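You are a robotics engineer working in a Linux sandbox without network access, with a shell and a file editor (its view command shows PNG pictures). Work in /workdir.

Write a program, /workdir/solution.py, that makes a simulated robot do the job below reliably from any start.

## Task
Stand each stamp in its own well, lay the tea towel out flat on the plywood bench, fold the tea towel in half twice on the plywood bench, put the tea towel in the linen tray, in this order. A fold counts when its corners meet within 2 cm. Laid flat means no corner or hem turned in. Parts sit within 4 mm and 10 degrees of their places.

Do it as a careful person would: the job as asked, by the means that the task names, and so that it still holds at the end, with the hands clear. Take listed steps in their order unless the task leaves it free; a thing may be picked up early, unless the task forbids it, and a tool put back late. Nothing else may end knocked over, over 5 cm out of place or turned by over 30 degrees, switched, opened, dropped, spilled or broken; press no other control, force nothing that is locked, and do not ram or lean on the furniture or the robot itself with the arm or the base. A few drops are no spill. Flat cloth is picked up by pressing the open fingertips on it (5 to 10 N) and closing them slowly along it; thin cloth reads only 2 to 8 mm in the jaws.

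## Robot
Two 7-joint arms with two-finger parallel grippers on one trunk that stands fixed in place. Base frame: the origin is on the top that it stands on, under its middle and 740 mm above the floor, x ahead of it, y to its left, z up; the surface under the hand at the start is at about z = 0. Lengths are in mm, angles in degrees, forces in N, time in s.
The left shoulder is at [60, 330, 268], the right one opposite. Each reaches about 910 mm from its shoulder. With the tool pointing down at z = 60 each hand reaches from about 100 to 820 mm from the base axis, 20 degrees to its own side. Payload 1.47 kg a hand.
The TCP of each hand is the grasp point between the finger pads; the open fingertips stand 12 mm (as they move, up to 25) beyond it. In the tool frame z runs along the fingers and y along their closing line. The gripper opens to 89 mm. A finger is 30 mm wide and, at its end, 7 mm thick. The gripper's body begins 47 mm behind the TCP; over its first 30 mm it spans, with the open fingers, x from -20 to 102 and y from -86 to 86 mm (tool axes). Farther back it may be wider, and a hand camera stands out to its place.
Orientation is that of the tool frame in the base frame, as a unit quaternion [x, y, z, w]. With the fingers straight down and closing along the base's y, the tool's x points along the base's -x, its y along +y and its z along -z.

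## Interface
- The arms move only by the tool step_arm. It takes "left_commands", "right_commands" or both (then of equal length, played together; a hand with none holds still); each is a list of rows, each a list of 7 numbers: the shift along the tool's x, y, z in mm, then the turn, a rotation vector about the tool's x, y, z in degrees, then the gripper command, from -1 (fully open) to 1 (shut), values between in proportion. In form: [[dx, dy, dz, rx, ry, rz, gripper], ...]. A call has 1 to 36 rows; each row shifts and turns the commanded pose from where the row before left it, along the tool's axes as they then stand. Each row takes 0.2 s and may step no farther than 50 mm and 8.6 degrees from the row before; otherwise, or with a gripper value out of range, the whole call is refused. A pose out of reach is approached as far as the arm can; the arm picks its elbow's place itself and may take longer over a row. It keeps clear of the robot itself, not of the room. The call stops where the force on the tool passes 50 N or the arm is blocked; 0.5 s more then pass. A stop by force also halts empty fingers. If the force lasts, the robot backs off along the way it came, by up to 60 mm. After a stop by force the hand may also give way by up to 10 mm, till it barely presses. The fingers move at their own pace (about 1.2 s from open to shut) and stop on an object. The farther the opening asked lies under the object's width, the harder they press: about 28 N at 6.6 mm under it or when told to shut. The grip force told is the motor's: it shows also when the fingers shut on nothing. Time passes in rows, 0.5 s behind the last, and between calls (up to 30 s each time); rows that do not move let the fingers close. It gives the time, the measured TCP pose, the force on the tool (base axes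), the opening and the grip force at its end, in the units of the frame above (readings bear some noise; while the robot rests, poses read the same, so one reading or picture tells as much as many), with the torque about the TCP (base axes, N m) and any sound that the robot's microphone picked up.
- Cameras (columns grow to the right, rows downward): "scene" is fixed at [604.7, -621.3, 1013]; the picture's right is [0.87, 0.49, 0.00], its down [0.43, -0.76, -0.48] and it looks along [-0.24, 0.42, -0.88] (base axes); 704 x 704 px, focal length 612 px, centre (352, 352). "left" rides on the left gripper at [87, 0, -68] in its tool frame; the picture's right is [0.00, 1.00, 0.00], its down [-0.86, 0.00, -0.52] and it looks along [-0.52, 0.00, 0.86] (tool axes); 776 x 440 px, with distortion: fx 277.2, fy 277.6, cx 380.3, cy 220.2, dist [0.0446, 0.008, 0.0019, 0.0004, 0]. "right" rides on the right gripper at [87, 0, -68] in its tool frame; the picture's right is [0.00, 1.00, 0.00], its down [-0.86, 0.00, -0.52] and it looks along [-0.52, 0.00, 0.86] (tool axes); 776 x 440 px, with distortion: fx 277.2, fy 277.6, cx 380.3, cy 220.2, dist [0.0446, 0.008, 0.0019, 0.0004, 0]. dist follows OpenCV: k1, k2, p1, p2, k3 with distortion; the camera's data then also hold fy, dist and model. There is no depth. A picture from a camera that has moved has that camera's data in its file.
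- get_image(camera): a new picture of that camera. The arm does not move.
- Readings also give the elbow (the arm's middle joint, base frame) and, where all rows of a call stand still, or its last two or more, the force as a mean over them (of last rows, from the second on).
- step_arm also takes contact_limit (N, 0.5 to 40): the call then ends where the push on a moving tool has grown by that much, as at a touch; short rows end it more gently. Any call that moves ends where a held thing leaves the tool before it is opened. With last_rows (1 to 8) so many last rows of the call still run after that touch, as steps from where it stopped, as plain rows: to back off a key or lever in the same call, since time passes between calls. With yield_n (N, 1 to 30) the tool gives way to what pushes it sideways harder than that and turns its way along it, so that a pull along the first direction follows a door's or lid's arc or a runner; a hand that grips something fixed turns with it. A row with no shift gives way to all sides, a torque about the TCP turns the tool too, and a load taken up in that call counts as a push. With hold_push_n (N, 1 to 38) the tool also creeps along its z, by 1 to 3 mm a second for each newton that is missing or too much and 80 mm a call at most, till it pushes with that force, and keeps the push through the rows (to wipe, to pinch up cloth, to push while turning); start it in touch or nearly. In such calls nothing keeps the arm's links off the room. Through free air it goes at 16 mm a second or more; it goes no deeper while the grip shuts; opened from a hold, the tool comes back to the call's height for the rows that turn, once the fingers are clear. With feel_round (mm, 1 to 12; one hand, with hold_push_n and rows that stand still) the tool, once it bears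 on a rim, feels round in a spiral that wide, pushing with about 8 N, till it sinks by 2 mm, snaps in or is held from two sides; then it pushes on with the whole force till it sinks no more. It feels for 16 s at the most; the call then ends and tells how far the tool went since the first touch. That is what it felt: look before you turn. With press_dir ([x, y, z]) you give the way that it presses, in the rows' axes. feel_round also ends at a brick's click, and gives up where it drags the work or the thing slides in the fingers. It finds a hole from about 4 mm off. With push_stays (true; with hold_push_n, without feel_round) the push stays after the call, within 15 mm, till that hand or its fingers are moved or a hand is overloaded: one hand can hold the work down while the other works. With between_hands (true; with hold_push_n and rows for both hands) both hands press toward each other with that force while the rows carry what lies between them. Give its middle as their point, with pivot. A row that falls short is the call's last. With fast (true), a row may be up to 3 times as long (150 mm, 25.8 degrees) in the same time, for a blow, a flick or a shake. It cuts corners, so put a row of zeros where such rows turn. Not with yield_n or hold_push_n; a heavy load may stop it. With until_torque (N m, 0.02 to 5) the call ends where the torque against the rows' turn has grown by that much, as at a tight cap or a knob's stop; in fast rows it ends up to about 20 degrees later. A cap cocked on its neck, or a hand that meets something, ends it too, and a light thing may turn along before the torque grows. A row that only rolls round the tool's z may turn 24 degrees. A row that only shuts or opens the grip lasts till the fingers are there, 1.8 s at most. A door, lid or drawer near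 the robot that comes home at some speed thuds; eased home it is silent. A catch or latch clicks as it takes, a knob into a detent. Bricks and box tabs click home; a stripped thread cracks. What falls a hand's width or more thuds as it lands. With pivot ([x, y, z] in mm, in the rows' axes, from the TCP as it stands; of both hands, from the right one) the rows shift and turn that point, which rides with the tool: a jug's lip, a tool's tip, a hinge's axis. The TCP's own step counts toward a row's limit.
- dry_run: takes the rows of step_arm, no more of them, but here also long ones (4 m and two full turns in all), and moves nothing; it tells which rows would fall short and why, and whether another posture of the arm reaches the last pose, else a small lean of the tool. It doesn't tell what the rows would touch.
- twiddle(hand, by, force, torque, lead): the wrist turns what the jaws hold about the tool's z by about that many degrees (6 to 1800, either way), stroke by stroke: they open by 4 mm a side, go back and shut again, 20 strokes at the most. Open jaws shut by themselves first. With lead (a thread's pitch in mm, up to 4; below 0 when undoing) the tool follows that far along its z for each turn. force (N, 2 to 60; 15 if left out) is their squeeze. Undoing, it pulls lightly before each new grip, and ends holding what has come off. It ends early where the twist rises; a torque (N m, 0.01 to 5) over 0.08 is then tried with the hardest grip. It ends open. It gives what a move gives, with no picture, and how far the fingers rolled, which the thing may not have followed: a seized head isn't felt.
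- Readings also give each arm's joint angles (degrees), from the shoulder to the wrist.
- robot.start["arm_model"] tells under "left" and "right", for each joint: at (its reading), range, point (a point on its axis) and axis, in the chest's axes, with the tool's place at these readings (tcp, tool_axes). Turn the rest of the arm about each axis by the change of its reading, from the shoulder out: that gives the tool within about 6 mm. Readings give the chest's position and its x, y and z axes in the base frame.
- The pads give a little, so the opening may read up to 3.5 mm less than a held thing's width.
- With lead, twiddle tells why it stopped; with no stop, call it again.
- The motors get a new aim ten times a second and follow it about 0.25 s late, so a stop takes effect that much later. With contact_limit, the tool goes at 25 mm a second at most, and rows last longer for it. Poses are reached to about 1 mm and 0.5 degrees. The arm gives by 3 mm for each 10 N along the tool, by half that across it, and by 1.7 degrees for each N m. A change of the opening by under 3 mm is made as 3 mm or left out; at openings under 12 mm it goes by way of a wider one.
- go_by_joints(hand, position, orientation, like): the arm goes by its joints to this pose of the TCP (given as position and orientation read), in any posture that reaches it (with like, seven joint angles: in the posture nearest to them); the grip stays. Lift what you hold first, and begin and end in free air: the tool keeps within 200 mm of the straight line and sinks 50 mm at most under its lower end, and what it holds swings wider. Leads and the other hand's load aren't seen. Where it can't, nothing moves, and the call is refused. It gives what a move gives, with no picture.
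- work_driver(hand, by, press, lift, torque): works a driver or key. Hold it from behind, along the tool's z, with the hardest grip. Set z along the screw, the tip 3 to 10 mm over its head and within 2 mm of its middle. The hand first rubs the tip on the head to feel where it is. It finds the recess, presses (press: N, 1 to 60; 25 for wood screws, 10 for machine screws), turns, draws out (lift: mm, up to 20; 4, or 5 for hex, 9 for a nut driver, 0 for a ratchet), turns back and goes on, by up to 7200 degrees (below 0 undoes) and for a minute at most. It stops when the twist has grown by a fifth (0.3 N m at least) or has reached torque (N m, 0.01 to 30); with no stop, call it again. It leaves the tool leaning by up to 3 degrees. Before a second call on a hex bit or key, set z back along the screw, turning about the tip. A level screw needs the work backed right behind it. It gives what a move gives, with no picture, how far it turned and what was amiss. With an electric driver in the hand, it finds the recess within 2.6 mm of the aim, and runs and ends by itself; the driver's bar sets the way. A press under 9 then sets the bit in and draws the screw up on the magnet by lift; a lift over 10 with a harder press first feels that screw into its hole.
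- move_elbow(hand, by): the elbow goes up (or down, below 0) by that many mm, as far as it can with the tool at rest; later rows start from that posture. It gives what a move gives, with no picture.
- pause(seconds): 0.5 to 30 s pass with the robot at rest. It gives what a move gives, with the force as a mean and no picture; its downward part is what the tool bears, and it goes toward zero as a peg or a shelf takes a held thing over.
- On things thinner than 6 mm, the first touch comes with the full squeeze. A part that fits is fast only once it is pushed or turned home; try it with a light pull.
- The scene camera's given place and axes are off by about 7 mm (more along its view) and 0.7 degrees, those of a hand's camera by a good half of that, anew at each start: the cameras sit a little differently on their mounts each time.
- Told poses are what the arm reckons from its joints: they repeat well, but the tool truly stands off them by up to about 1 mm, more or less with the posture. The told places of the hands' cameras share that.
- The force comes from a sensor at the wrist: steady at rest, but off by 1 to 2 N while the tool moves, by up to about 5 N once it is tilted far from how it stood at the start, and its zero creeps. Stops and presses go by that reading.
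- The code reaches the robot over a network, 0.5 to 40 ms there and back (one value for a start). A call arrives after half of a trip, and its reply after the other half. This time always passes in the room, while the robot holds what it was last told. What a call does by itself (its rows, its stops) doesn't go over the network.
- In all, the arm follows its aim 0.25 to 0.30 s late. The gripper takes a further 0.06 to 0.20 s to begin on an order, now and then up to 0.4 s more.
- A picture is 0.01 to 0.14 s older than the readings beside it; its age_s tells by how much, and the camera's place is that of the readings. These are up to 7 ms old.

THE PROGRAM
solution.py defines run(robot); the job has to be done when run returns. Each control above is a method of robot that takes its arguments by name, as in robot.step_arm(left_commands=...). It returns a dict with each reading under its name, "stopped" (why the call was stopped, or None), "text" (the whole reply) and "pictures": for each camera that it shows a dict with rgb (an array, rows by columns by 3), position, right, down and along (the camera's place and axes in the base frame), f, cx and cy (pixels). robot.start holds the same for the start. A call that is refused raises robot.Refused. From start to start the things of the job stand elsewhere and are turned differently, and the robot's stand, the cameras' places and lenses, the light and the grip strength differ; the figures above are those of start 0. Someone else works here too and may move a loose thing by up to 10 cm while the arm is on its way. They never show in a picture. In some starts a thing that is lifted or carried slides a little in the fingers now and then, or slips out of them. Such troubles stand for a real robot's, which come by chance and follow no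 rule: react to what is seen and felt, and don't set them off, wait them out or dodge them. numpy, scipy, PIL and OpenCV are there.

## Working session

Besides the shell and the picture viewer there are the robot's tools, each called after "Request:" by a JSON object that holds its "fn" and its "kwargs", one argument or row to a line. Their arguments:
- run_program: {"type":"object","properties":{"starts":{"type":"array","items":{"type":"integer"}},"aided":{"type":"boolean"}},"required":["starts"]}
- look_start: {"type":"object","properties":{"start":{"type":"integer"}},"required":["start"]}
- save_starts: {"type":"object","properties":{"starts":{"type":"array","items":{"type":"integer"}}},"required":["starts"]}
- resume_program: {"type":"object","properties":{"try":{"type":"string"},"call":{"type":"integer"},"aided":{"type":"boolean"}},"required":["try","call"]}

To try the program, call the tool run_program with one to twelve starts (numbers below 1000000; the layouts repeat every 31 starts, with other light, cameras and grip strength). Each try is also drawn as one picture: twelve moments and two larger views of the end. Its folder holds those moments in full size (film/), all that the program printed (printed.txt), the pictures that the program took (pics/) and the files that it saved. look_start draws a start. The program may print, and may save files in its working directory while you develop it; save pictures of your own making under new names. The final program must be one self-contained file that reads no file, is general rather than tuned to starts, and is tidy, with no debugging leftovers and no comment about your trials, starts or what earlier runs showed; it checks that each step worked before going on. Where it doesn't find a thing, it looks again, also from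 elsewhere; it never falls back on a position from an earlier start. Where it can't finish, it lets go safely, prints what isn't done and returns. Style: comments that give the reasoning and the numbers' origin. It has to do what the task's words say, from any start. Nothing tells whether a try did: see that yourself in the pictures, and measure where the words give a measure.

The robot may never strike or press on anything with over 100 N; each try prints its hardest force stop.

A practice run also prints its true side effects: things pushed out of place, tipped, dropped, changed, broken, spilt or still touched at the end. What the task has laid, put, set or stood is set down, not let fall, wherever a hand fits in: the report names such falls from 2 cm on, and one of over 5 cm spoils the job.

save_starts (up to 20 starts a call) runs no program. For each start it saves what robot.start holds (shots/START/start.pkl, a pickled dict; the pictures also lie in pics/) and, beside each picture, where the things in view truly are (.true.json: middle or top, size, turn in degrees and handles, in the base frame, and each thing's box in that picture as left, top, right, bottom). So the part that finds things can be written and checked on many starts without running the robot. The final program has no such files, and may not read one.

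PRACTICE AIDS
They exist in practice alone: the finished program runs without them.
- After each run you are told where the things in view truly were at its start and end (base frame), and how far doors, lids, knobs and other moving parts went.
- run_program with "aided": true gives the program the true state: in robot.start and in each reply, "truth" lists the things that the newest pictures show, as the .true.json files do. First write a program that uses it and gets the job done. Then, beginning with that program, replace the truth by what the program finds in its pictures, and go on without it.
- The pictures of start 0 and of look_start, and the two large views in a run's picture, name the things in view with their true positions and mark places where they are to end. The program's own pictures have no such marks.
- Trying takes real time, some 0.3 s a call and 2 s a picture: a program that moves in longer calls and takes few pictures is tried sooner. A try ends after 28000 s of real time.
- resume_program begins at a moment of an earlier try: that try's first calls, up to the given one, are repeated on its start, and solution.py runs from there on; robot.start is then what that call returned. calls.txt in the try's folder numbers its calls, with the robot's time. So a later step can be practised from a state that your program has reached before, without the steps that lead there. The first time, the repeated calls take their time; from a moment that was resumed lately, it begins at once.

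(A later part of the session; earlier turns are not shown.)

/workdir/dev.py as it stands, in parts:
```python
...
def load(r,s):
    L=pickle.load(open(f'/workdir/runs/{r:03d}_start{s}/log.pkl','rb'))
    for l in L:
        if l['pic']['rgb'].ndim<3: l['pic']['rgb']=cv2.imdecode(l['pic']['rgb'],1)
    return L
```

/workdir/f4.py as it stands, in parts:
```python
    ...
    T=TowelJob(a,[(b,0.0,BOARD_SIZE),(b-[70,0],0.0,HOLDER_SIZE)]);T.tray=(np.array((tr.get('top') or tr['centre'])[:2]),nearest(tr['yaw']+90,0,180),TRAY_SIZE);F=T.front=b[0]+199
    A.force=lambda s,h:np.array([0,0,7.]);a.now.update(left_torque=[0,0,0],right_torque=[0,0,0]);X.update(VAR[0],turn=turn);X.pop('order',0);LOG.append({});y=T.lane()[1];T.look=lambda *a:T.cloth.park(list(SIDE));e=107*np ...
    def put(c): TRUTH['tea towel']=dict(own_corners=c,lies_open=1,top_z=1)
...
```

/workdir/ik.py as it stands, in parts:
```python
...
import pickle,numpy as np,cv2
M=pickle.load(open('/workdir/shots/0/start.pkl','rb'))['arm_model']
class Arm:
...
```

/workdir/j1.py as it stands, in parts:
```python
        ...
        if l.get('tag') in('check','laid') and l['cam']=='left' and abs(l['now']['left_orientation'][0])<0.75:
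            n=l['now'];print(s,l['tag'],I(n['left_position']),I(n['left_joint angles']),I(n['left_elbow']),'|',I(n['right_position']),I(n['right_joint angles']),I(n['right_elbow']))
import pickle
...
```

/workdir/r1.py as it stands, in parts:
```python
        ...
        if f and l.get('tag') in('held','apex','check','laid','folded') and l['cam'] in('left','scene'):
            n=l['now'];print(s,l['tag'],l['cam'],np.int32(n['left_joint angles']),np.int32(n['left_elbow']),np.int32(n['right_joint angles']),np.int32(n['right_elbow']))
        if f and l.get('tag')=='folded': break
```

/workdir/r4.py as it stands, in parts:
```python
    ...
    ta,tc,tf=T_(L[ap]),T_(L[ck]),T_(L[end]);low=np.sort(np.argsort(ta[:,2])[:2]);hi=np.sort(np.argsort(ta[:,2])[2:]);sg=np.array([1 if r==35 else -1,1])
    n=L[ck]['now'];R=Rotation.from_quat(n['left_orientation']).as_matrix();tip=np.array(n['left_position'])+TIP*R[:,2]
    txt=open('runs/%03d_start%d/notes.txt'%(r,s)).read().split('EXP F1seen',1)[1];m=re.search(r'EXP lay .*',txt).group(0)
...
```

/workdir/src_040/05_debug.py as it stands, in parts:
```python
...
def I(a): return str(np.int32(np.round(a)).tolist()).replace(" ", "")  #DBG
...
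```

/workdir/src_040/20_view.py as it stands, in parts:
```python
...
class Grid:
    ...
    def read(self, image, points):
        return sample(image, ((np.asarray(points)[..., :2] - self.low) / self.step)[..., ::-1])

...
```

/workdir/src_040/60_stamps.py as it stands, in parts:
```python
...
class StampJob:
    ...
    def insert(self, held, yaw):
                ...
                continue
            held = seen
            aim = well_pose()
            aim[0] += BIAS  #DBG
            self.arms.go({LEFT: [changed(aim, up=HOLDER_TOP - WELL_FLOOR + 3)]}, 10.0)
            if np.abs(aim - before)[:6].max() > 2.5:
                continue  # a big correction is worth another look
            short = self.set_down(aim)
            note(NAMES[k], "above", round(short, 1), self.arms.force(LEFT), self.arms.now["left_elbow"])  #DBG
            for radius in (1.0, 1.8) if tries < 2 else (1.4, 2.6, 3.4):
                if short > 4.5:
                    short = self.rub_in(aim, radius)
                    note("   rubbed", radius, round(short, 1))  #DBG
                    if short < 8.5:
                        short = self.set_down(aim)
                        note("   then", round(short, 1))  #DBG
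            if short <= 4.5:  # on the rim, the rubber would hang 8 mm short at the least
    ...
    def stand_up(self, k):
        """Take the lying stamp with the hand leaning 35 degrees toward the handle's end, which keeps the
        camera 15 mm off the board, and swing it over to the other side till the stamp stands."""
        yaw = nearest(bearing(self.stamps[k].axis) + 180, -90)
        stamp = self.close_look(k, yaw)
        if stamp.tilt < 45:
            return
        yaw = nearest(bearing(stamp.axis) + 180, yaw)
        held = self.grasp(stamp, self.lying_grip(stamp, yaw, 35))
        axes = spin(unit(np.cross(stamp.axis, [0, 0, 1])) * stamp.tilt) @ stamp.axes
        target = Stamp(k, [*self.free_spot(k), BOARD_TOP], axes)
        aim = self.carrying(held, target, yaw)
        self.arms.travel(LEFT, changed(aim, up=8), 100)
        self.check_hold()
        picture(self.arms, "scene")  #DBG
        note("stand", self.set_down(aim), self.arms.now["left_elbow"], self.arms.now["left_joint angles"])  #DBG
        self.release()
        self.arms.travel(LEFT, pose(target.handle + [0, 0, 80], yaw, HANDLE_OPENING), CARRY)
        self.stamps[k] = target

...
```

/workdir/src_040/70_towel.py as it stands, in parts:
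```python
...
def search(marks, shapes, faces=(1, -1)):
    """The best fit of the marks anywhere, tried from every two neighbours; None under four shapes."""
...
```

View /workdir/v/a.jpg

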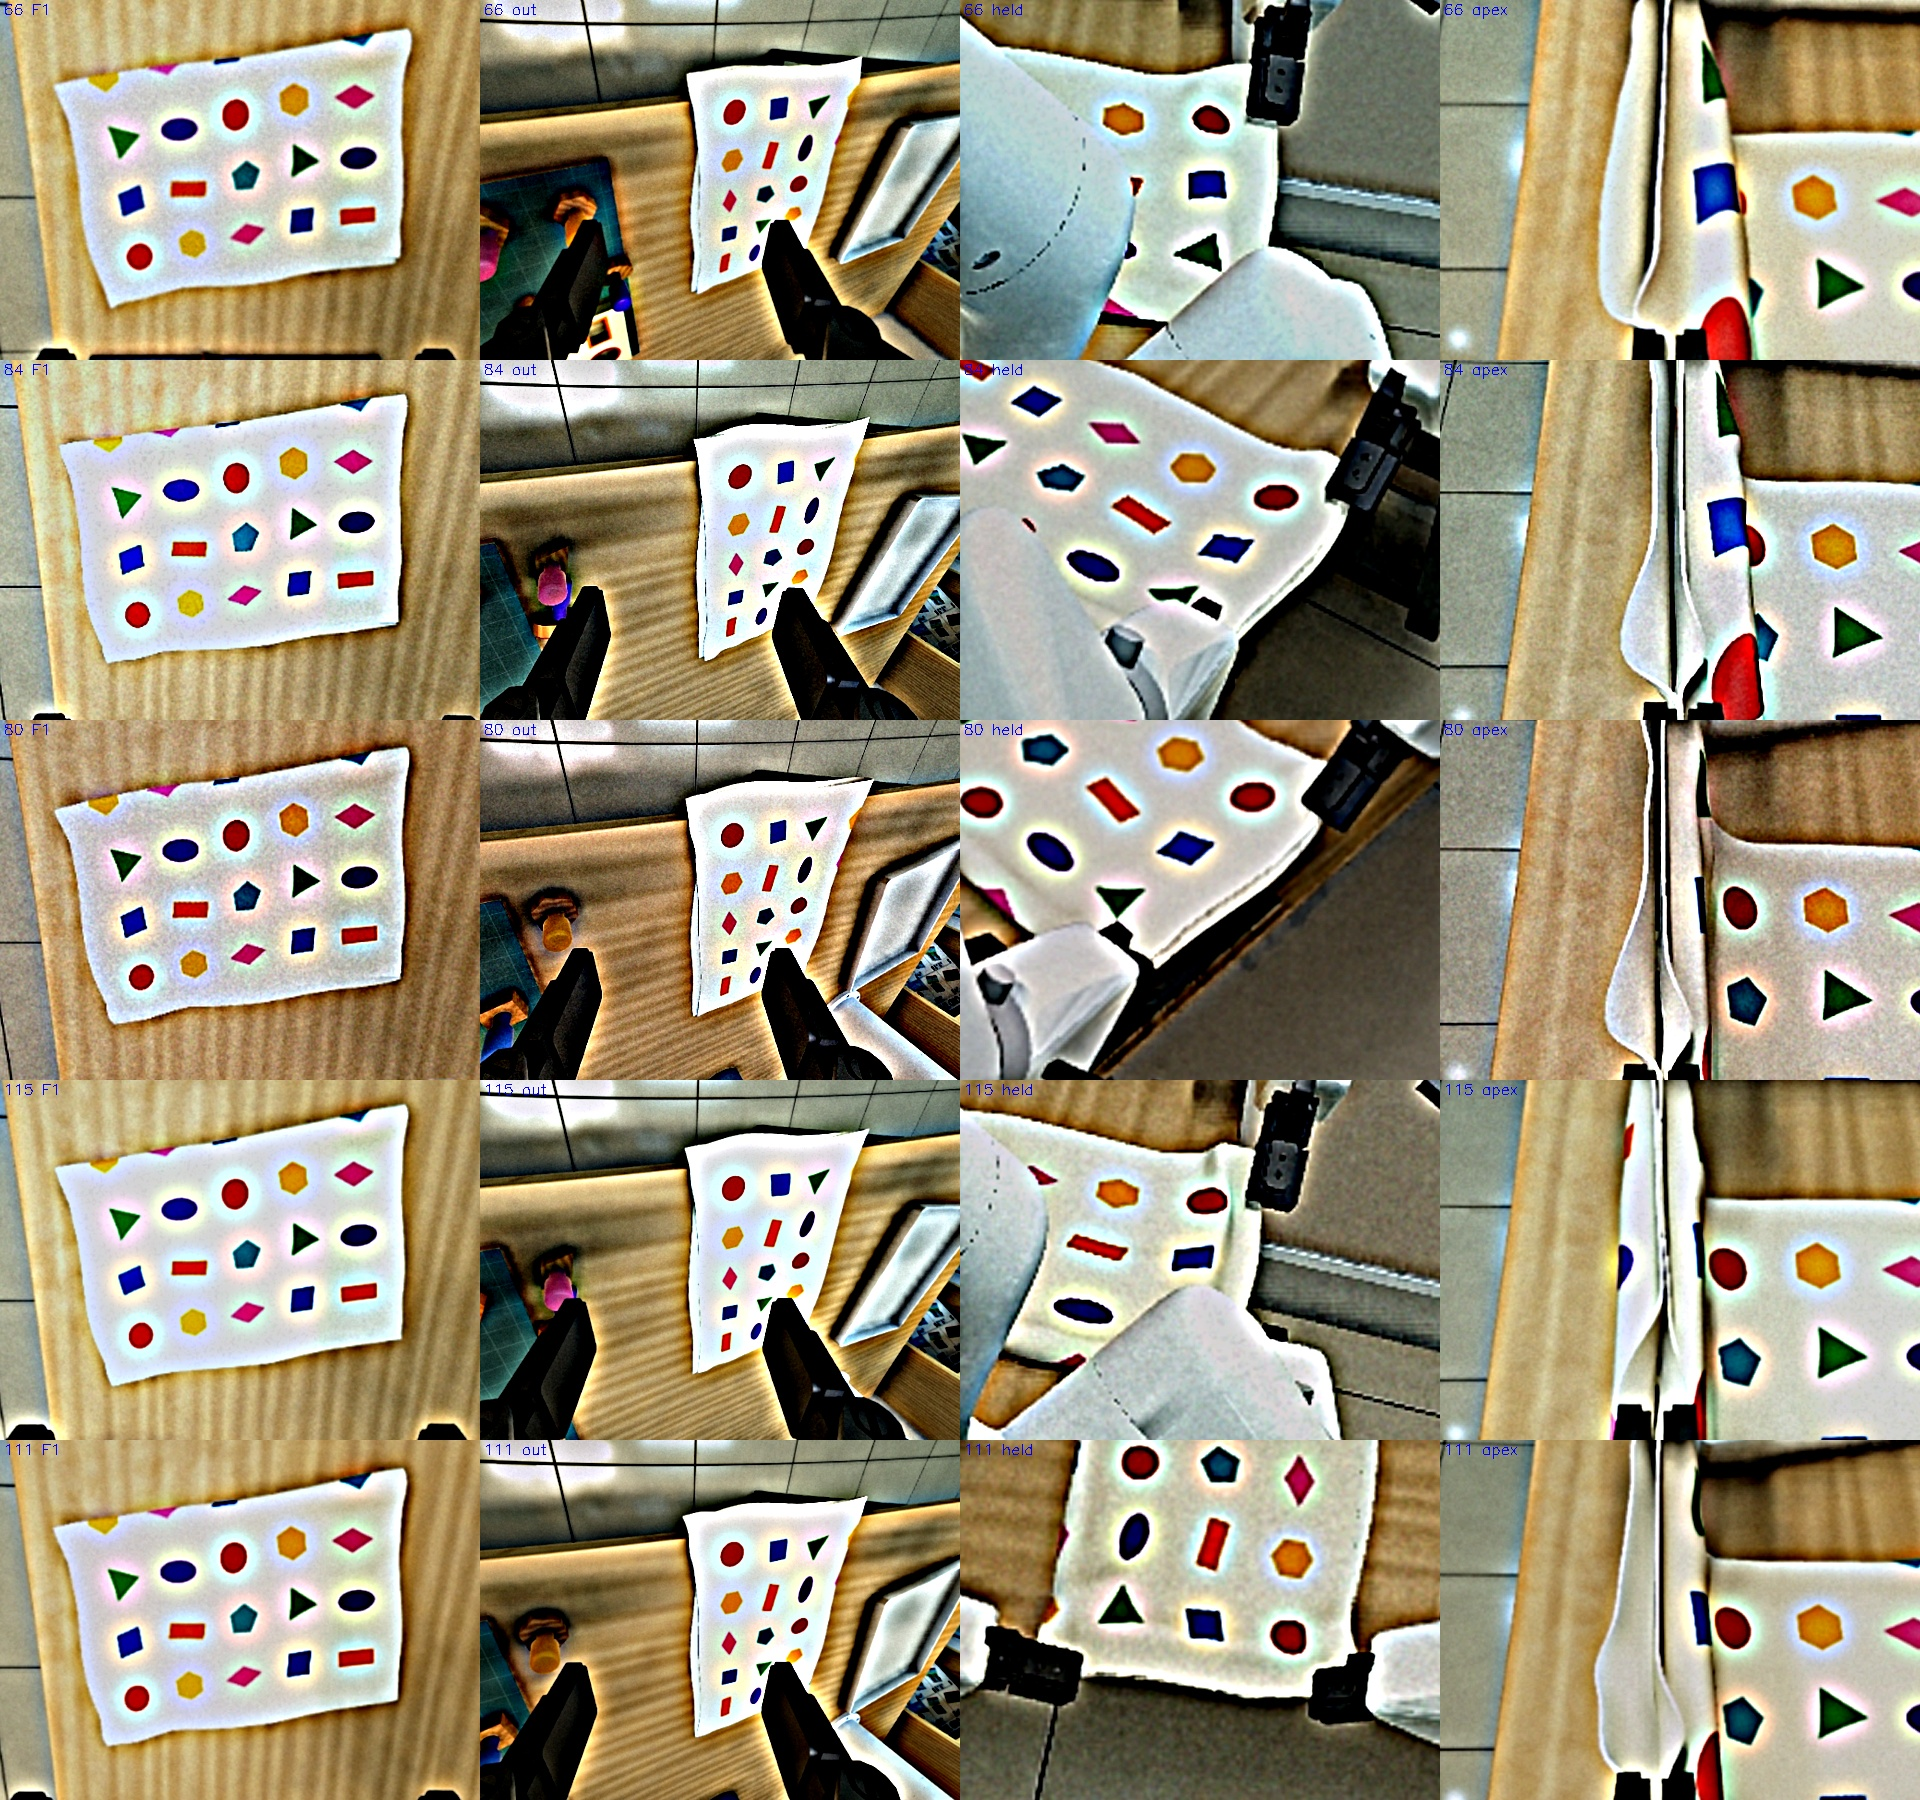

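```bash
cd /workdir && cat ik.py | head -50; python3 - <<'E'
from r3 import *
for s in (66,80,84,94):
    L=load(40,s);tags=[l.get('tag') for l in L];f=tags.index('folded');f2=tags.index('folded',f+1)
    for i in range(f,f2):
        if tags[i] in('held','check','taut'):
            n=L[i]['now'];print(s,tags[i],I(n['left_position']),I(n['left_joint angles']),I(n['left_elbow']),'|',I(n['right_position']),I(n['right_joint angles']),I(n['right_elbow']),'T',n['left_torque'],n['right_torque'])
import pickle
st=pickle.load(open('shots/0/start.pkl','rb'))
print([j['range'] for j in st['arm_model']['left']['joints']] if isinstance(st['arm_model']['left'],dict) and 'joints' in st['arm_model']['left'] else st['arm_model']['left'])
E
```

```text
# offline arm model for the kinematic dummy
import pickle,numpy as np,cv2
M=pickle.load(open('/workdir/shots/0/start.pkl','rb'))['arm_model']
class Arm:
    def __init__(s,h):
        m=M[h];s.q0=np.array(m['at']);s.q=s.q0.copy();s.rg=np.array(m['range']);s.P=np.array(m['point'])+[0,0,268];s.W=np.array(m['axis']);s.W/=np.linalg.norm(s.W,axis=1)[:,None]
        s.rg[3,0]=19;s.t=np.array(m['tcp'])+[0,0,268];s.R=np.array(m['tool_axes']).T
    def fk(s,q):
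        R=np.eye(3);t=np.zeros(3);P=[];W=[]
        for p,w,d in zip(s.P,s.W,np.radians(q-s.q0)):
            P.append(R@p+t);W.append(R@w);r=cv2.Rodrigues(w*d)[0];t=t+R@(p-r@p);R=R@r
        return R@s.t+t,R@s.R,np.array(P),np.array(W)
    def go(s,pos,axes,n=12):
        for i in range(n):
            t,R,P,W=s.fk(s.q);e=np.r_[pos-t,200*cv2.Rodrigues(axes@R.T)[0].ravel()]
            J=np.r_[np.cross(W,t-P).T,200*W.T];free=np.ones(7)
            for k in range(2):
                Jf=J*free;dq=Jf.T@np.linalg.solve(Jf@Jf.T+60*np.eye(6),e)
                free=free*~(((s.q>=s.rg[:,1]-1)&(dq>0))|((s.q<=s.rg[:,0]+1)&(dq<0)))
            s.q=np.clip(s.q+np.clip(np.degrees(dq),-8,8),s.rg[:,0]+1,s.rg[:,1]-1)
            if np.linalg.norm(e)<.3: break
        t,R,P,W=s.fk(s.q);s.elbow=P[3];return np.linalg.norm(pos-t),np.degrees(np.linalg.norm(cv2.Rodrigues(axes@R.T)[0]))
    def raise_elbow(s):
        t0,R0=s.fk(s.q)[:2]
        for i in range(40):
            t,R,P,W=s.fk(s.q);J=np.r_[np.cross(W,t-P).T,200*W.T];n=np.linalg.svd(J)[2][-1];g=sum(n[k]*np.cross(W[k],P[3]-P[k])[2] for k in range(3))
            s.q=s.q+n*np.clip(g/20,-3,3);s.go(t0,R0,3)
66 held [680,34,16] [14,57,-3,78,73,60,-37] [328,268,382] | [679,-173,15] [-16,57,20,83,47,57,-36] [327,-387,387] T [0.01, 0.13, -0.02] [0.13, 0.01, -0.04]
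66 check [398,29,51] [17,14,13,141,89,36,-157] [171,285,541] | [399,-161,49] [-24,10,31,149,71,43,-160] [156,-343,550] T [-0.31, 0.05, -0.01] [0.43, 0.01, 0.04]
66 check [406,30,50] [18,14,11,140,88,36,-156] [174,282,539] | [412,-162,49] [-23,11,30,146,69,43,-159] [165,-346,546] T [-0.33, 0.03, -0.01] [0.41, 0.05, 0.08]
66 check [418,32,50] [16,16,11,138,87,37,-155] [180,283,536] | [426,-161,49] [-22,13,28,144,68,43,-158] [173,-348,543] T [-0.34, 0.09, -0.08] [0.46, 0.03, 0.04]
66 taut [368,32,41] [19,11,14,146,96,34,-152] [158,283,545] | [376,-166,42] [-21,6,29,153,75,42,-155] [143,-335,554] T [0.12, 0.04, -0.04] [0.04, 0.04, 0.05]
80 held [578,65,15] [4,42,8,107,74,51,-50] [292,304,453] | [578,-139,15] [-13,42,18,110,63,51,-50] [289,-365,454] T [-0.03, -0.03, 0.11] [0.14, 0.11, -0.01]
80 check [300,50,52] [12,0,24,158,104,37,-165] [103,299,561] | [291,-137,49] [-16,-8,34,167,89,48,-166] [69,-302,564] T [-0.44, -0.03, 0.03] [0.42, 0.05, 0.11]
80 check [313,51,50] [12,2,22,156,101,37,-164] [116,298,559] | [290,-136,50] [-16,-9,35,168,90,48,-166] [65,-300,564] T [-0.49, 0.03, 0.0] [0.45, -0.03, 0.04]
80 check [324,47,50] [12,4,22,154,99,36,-163] [124,297,557] | [293,-139,50] [-17,-9,35,167,88,48,-166] [65,-300,564] T [-0.48, 0.06, 0.0] [0.58, -0.03, 0.07]
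80 check [333,42,50] [12,6,22,152,99,35,-162] [131,295,555] | [293,-143,51] [-17,-10,34,168,88,48,-166] [62,-300,564] T [-0.56, 0.12, -0.06] [0.59, -0.12, 0.01]
80 taut [282,52,42] [15,0,24,160,108,35,-159] [102,297,561] | [243,-124,42] [17,-12,11,174,99,42,-160] [45,-324,565] T [-0.02, -0.05, 0.06] [-0.05, 0.06, 0.07]
84 held [678,60,14] [6,56,6,80,66,57,-37] [331,298,387] | [678,-148,15] [-15,57,22,84,47,54,-34] [328,-381,387] T [-0.06, 0.08, -0.06] [-0.03, 0.06, -0.04]
84 check [399,44,50] [4,14,23,142,87,35,-157] [174,300,542] | [395,-146,49] [-29,10,39,149,73,41,-160] [155,-345,550] T [-0.3, 0.04, -0.05] [0.25, 0.0, 0.03]
84 check [413,44,50] [4,15,23,140,84,35,-155] [182,301,538] | [401,-147,50] [-28,11,38,148,72,41,-159] [159,-345,548] T [-0.41, 0.08, -0.08] [0.3, -0.02, 0.02]
84 check [428,43,50] [3,17,23,137,82,35,-154] [192,302,533] | [411,-149,49] [-29,12,39,146,70,40,-157] [166,-352,545] T [-0.42, 0.12, -0.11] [0.32, -0.02, 0.04]
84 taut [378,50,42] [5,12,25,146,92,33,-152] [165,299,545] | [361,-143,42] [-28,5,41,155,80,40,-155] [135,-331,556] T [0.04, 0.05, -0.08] [-0.1, -0.03, -0.03]
94 held [678,104,16] [11,56,-9,81,74,67,-41] [327,285,391] | [678,-103,14] [-2,56,10,82,60,57,-37] [332,-329,390] T [-0.15, 0.14, 0.0] [0.02, 0.25, 0.32]
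94 check [388,112,48] [16,8,1,149,82,44,-160] [150,304,551] | [402,-82,50] [-8,12,29,145,82,37,-158] [170,-319,544] T [-0.31, 0.09, -0.06] [0.2, 0.26, 0.29]
94 check [363,110,49] [16,4,3,153,85,42,-162] [131,307,556] | [404,-80,50] [-7,13,28,144,81,37,-157] [172,-318,543] T [-0.25, 0.02, -0.01] [0.21, 0.28, 0.28]
94 taut [313,94,41] [20,1,7,160,95,39,-157] [109,305,561] | [355,-92,43] [-6,6,30,153,89,37,-155] [140,-312,554] T [0.03, 0.08, -0.05] [-0.06, 0.22, 0.24]
{'at': [-28.58, -17.34, 8.94, 129.48, 2.9, 67.68, 158.8], 'range': [[-175.0, 175.0], [-116.0, 118.0], [-175.0, 175.0], [-3.0, 181.0], [-175.0, 175.0], [-95.0, 178.0], [-175.0, 175.0]], 'point': [[60.0, 330.0, 0.0], [60.0, 330.0, 0.0], [-16.7, 288.2, 279.7], [30.7, 304.7, 295.2], [355.0, 426.0, 236.7], [355.0, 426.0, 236.7], [426.0, 453.3, 139.8]], 'axis': [[0.0, 0.0, -1.0], [-0.4784, 0.8781, 0.0], [0.2617, 0.1426, -0.9545], [-0.3424, 0.9384, 0.0463], [-0.8629, -0.3335, 0.3797], [-0.3607, 0.9327, -0.0005], [-0.0004, 0.0004, 1.0]], 'slides': [False, False, False, False, False, False, False], 'tcp': [426.0, 453.3, -10.0], 'tool_axes': [[-1.0, 0.001, -0.0004], [0.001, 1.0, -0.0004], [0.0004, -0.0004, -1.0]]}
```

```bash
cd /workdir; cat s3.py; python3 s3.py 040 F2 0 145 62 111 98 63 88 115 119 67 94; python3 - <<'E'
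import re,glob,numpy as np
R=[]
for f in sorted(glob.glob('runs/03[89]_start*/printed.txt')+glob.glob('runs/040_start*/printed.txt')):
    t=open(f).read()
    m=re.search(r'over \[(-?\d+),(-?\d+)\] \d+\nEXP lay \[(-?\d+),(-?\d+)\] better \S+ \S+\nEXP F1 left \[(-?\d+),(-?\d+),\S+ right \[(-?\d+),(-?\d+),',t)
    if not m: continue
    d=re.search(r'EXP F2 D \[(-?\d+),(-?\d+),\S+ A \[(-?\d+),(-?\d+),\S+ B \[(-?\d+),(-?\d+),',t)
    v=list(map(int,m.groups()));R.append(v);print(f[5:18],v,d and list(map(int,d.groups())))
R=np.array(R,float);R=R[np.abs(R[:,4]-R[:,6])<20]
y=(R[:,5]+R[:,7])/2-R[:,3];A=np.c_[np.ones(len(R)),R[:,0]-R[:,1]];c=np.linalg.lstsq(A,y,rcond=None)[0];print(c,np.std(y-A@c),np.std(y))
E
```

```text
from r3 import *
ims=[];r=int(sys.argv[1]);tag=sys.argv[2];k=int(sys.argv[3]);H=int(sys.argv[4])
for s in map(int,sys.argv[5:]):
    L=load(r,s);l=[l for l in L if l.get('tag')==tag]
    if not l: continue
    l=l[k];t=l['truth']['tea towel'];m=np.array(t['centre'][:2]);G=Grid(m-H,m+H,2*H/470)
    v=V_(l);im=G.draw(v,v.rgb,5.);g=im.mean(-1,keepdims=True);im=np.clip(im+2.0*(im-cv2.GaussianBlur(im,(0,0),6))-25,0,255);im=np.ascontiguousarray(np.uint8(im)[::-1,::-1,::-1])
    def P(c): p=(np.array(c[:2])-G.low)/G.step;return int(im.shape[1]-1-p[1]),int(im.shape[0]-1-p[0])
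    for i,c in enumerate(t['own_corners']): cv2.circle(im,P(c),2,(0,0,255),-1)
    cv2.line(im,(10,460),(10+int(20/G.step),460),(255,0,0),3);cv2.putText(im,'%s/%s'%(r,s),(3,14),0,.5,(255,0,0));ims.append(im)
mont(ims,4,'v/a.jpg')
039_start32/p [-8, -27, 0, 5, 5, 3, -3, 1] [-5, -6, 1, -9, -1, -7]
039_start34/p [-35, -10, 5, -1, -2, 1, 7, -1] [2, 6, -44, 6, -79, -10]
039_start37/p [-27, -6, -1, -1, -3, -1, 3, -5] [0, 6, 18, 8, 2, 2]
039_start43/p [-7, -28, -8, 5, 5, 5, -1, 5] [-5, -6, 6, -8, -18, -6]
039_start48/p [-10, -21, 0, 2, 1, 1, -3, 0] [0, -3, 8, -2, 3, -2]
039_start49/p [-32, -4, -3, -3, -17, -7, 8, -1] [10, 17, 14, 17, 11, 7]
039_start51/p [-33, -3, -2, -3, -3, 6, 10, 0] [-1, 6, -55, 11, -83, -4]
039_start53/p [-33, -7, 2, -2, -9, 1, -1, 0] [1, 9, 13, 7, 0, 3]
039_start55/p [-9, -25, 0, 2, 3, 0, -1, 1] [-1, -3, -43, -2, -56, 0]
039_start58/p [-8, -26, -3, 6, 10, 5, 3, 2] [-8, -10, -11, 0, -14, -3]
040_start111/ [-27, -11, 0, -1, -1, -1, 3, -7] [4, 2, 12, 12, -6, 5]
040_start115/ [-31, -2, -8, -2, -7, -1, 0, -4] [4, 6, 20, 7, -6, 9]
040_start119/ [-26, -7, -1, -2, -3, -3, 2, -6] [2, 3, 16, 3, 3, -2]
040_start62/p [-23, -14, -20, 0, -1, -5, -2, -5] [6, 3, 12, 17, -6, 12]
040_start63/p [-7, -28, 0, 5, 4, 10, 2, 11] [-10, -4, -8, 2, -5, -1]
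040_start66/p [-27, -7, 0, -1, -5, 4, 8, 2] [-1, 7, -59, 24, -93, 10]
040_start67/p [-12, -28, 0, 2, 6, 0, -2, -2] [-4, -7, 12, -7, -3, -8]
040_start80/p [-34, -2, -2, -4, -5, -2, 7, -1] [3, 5, 21, 1, -84, -6]
040_start84/p [-26, -6, -3, -1, -5, 0, 2, -3] [2, 6, -68, 7, -86, -1]
040_start88/p [-28, -4, -1, -2, 0, 0, 7, -2] [3, 1, 24, -6, 7, -15]
040_start94/p [-16, -27, 5, 4, 4, 5, -1, 4] [-9, -5, -2, -6, -3, -6]
040_start98/p [-10, -24, 0, 2, 2, 0, -2, 2] [-1, -2, 6, 13, -10, 13]
[-0.38863401 -0.0416235 ] 2.7305810537136117 2.854165114950668
```

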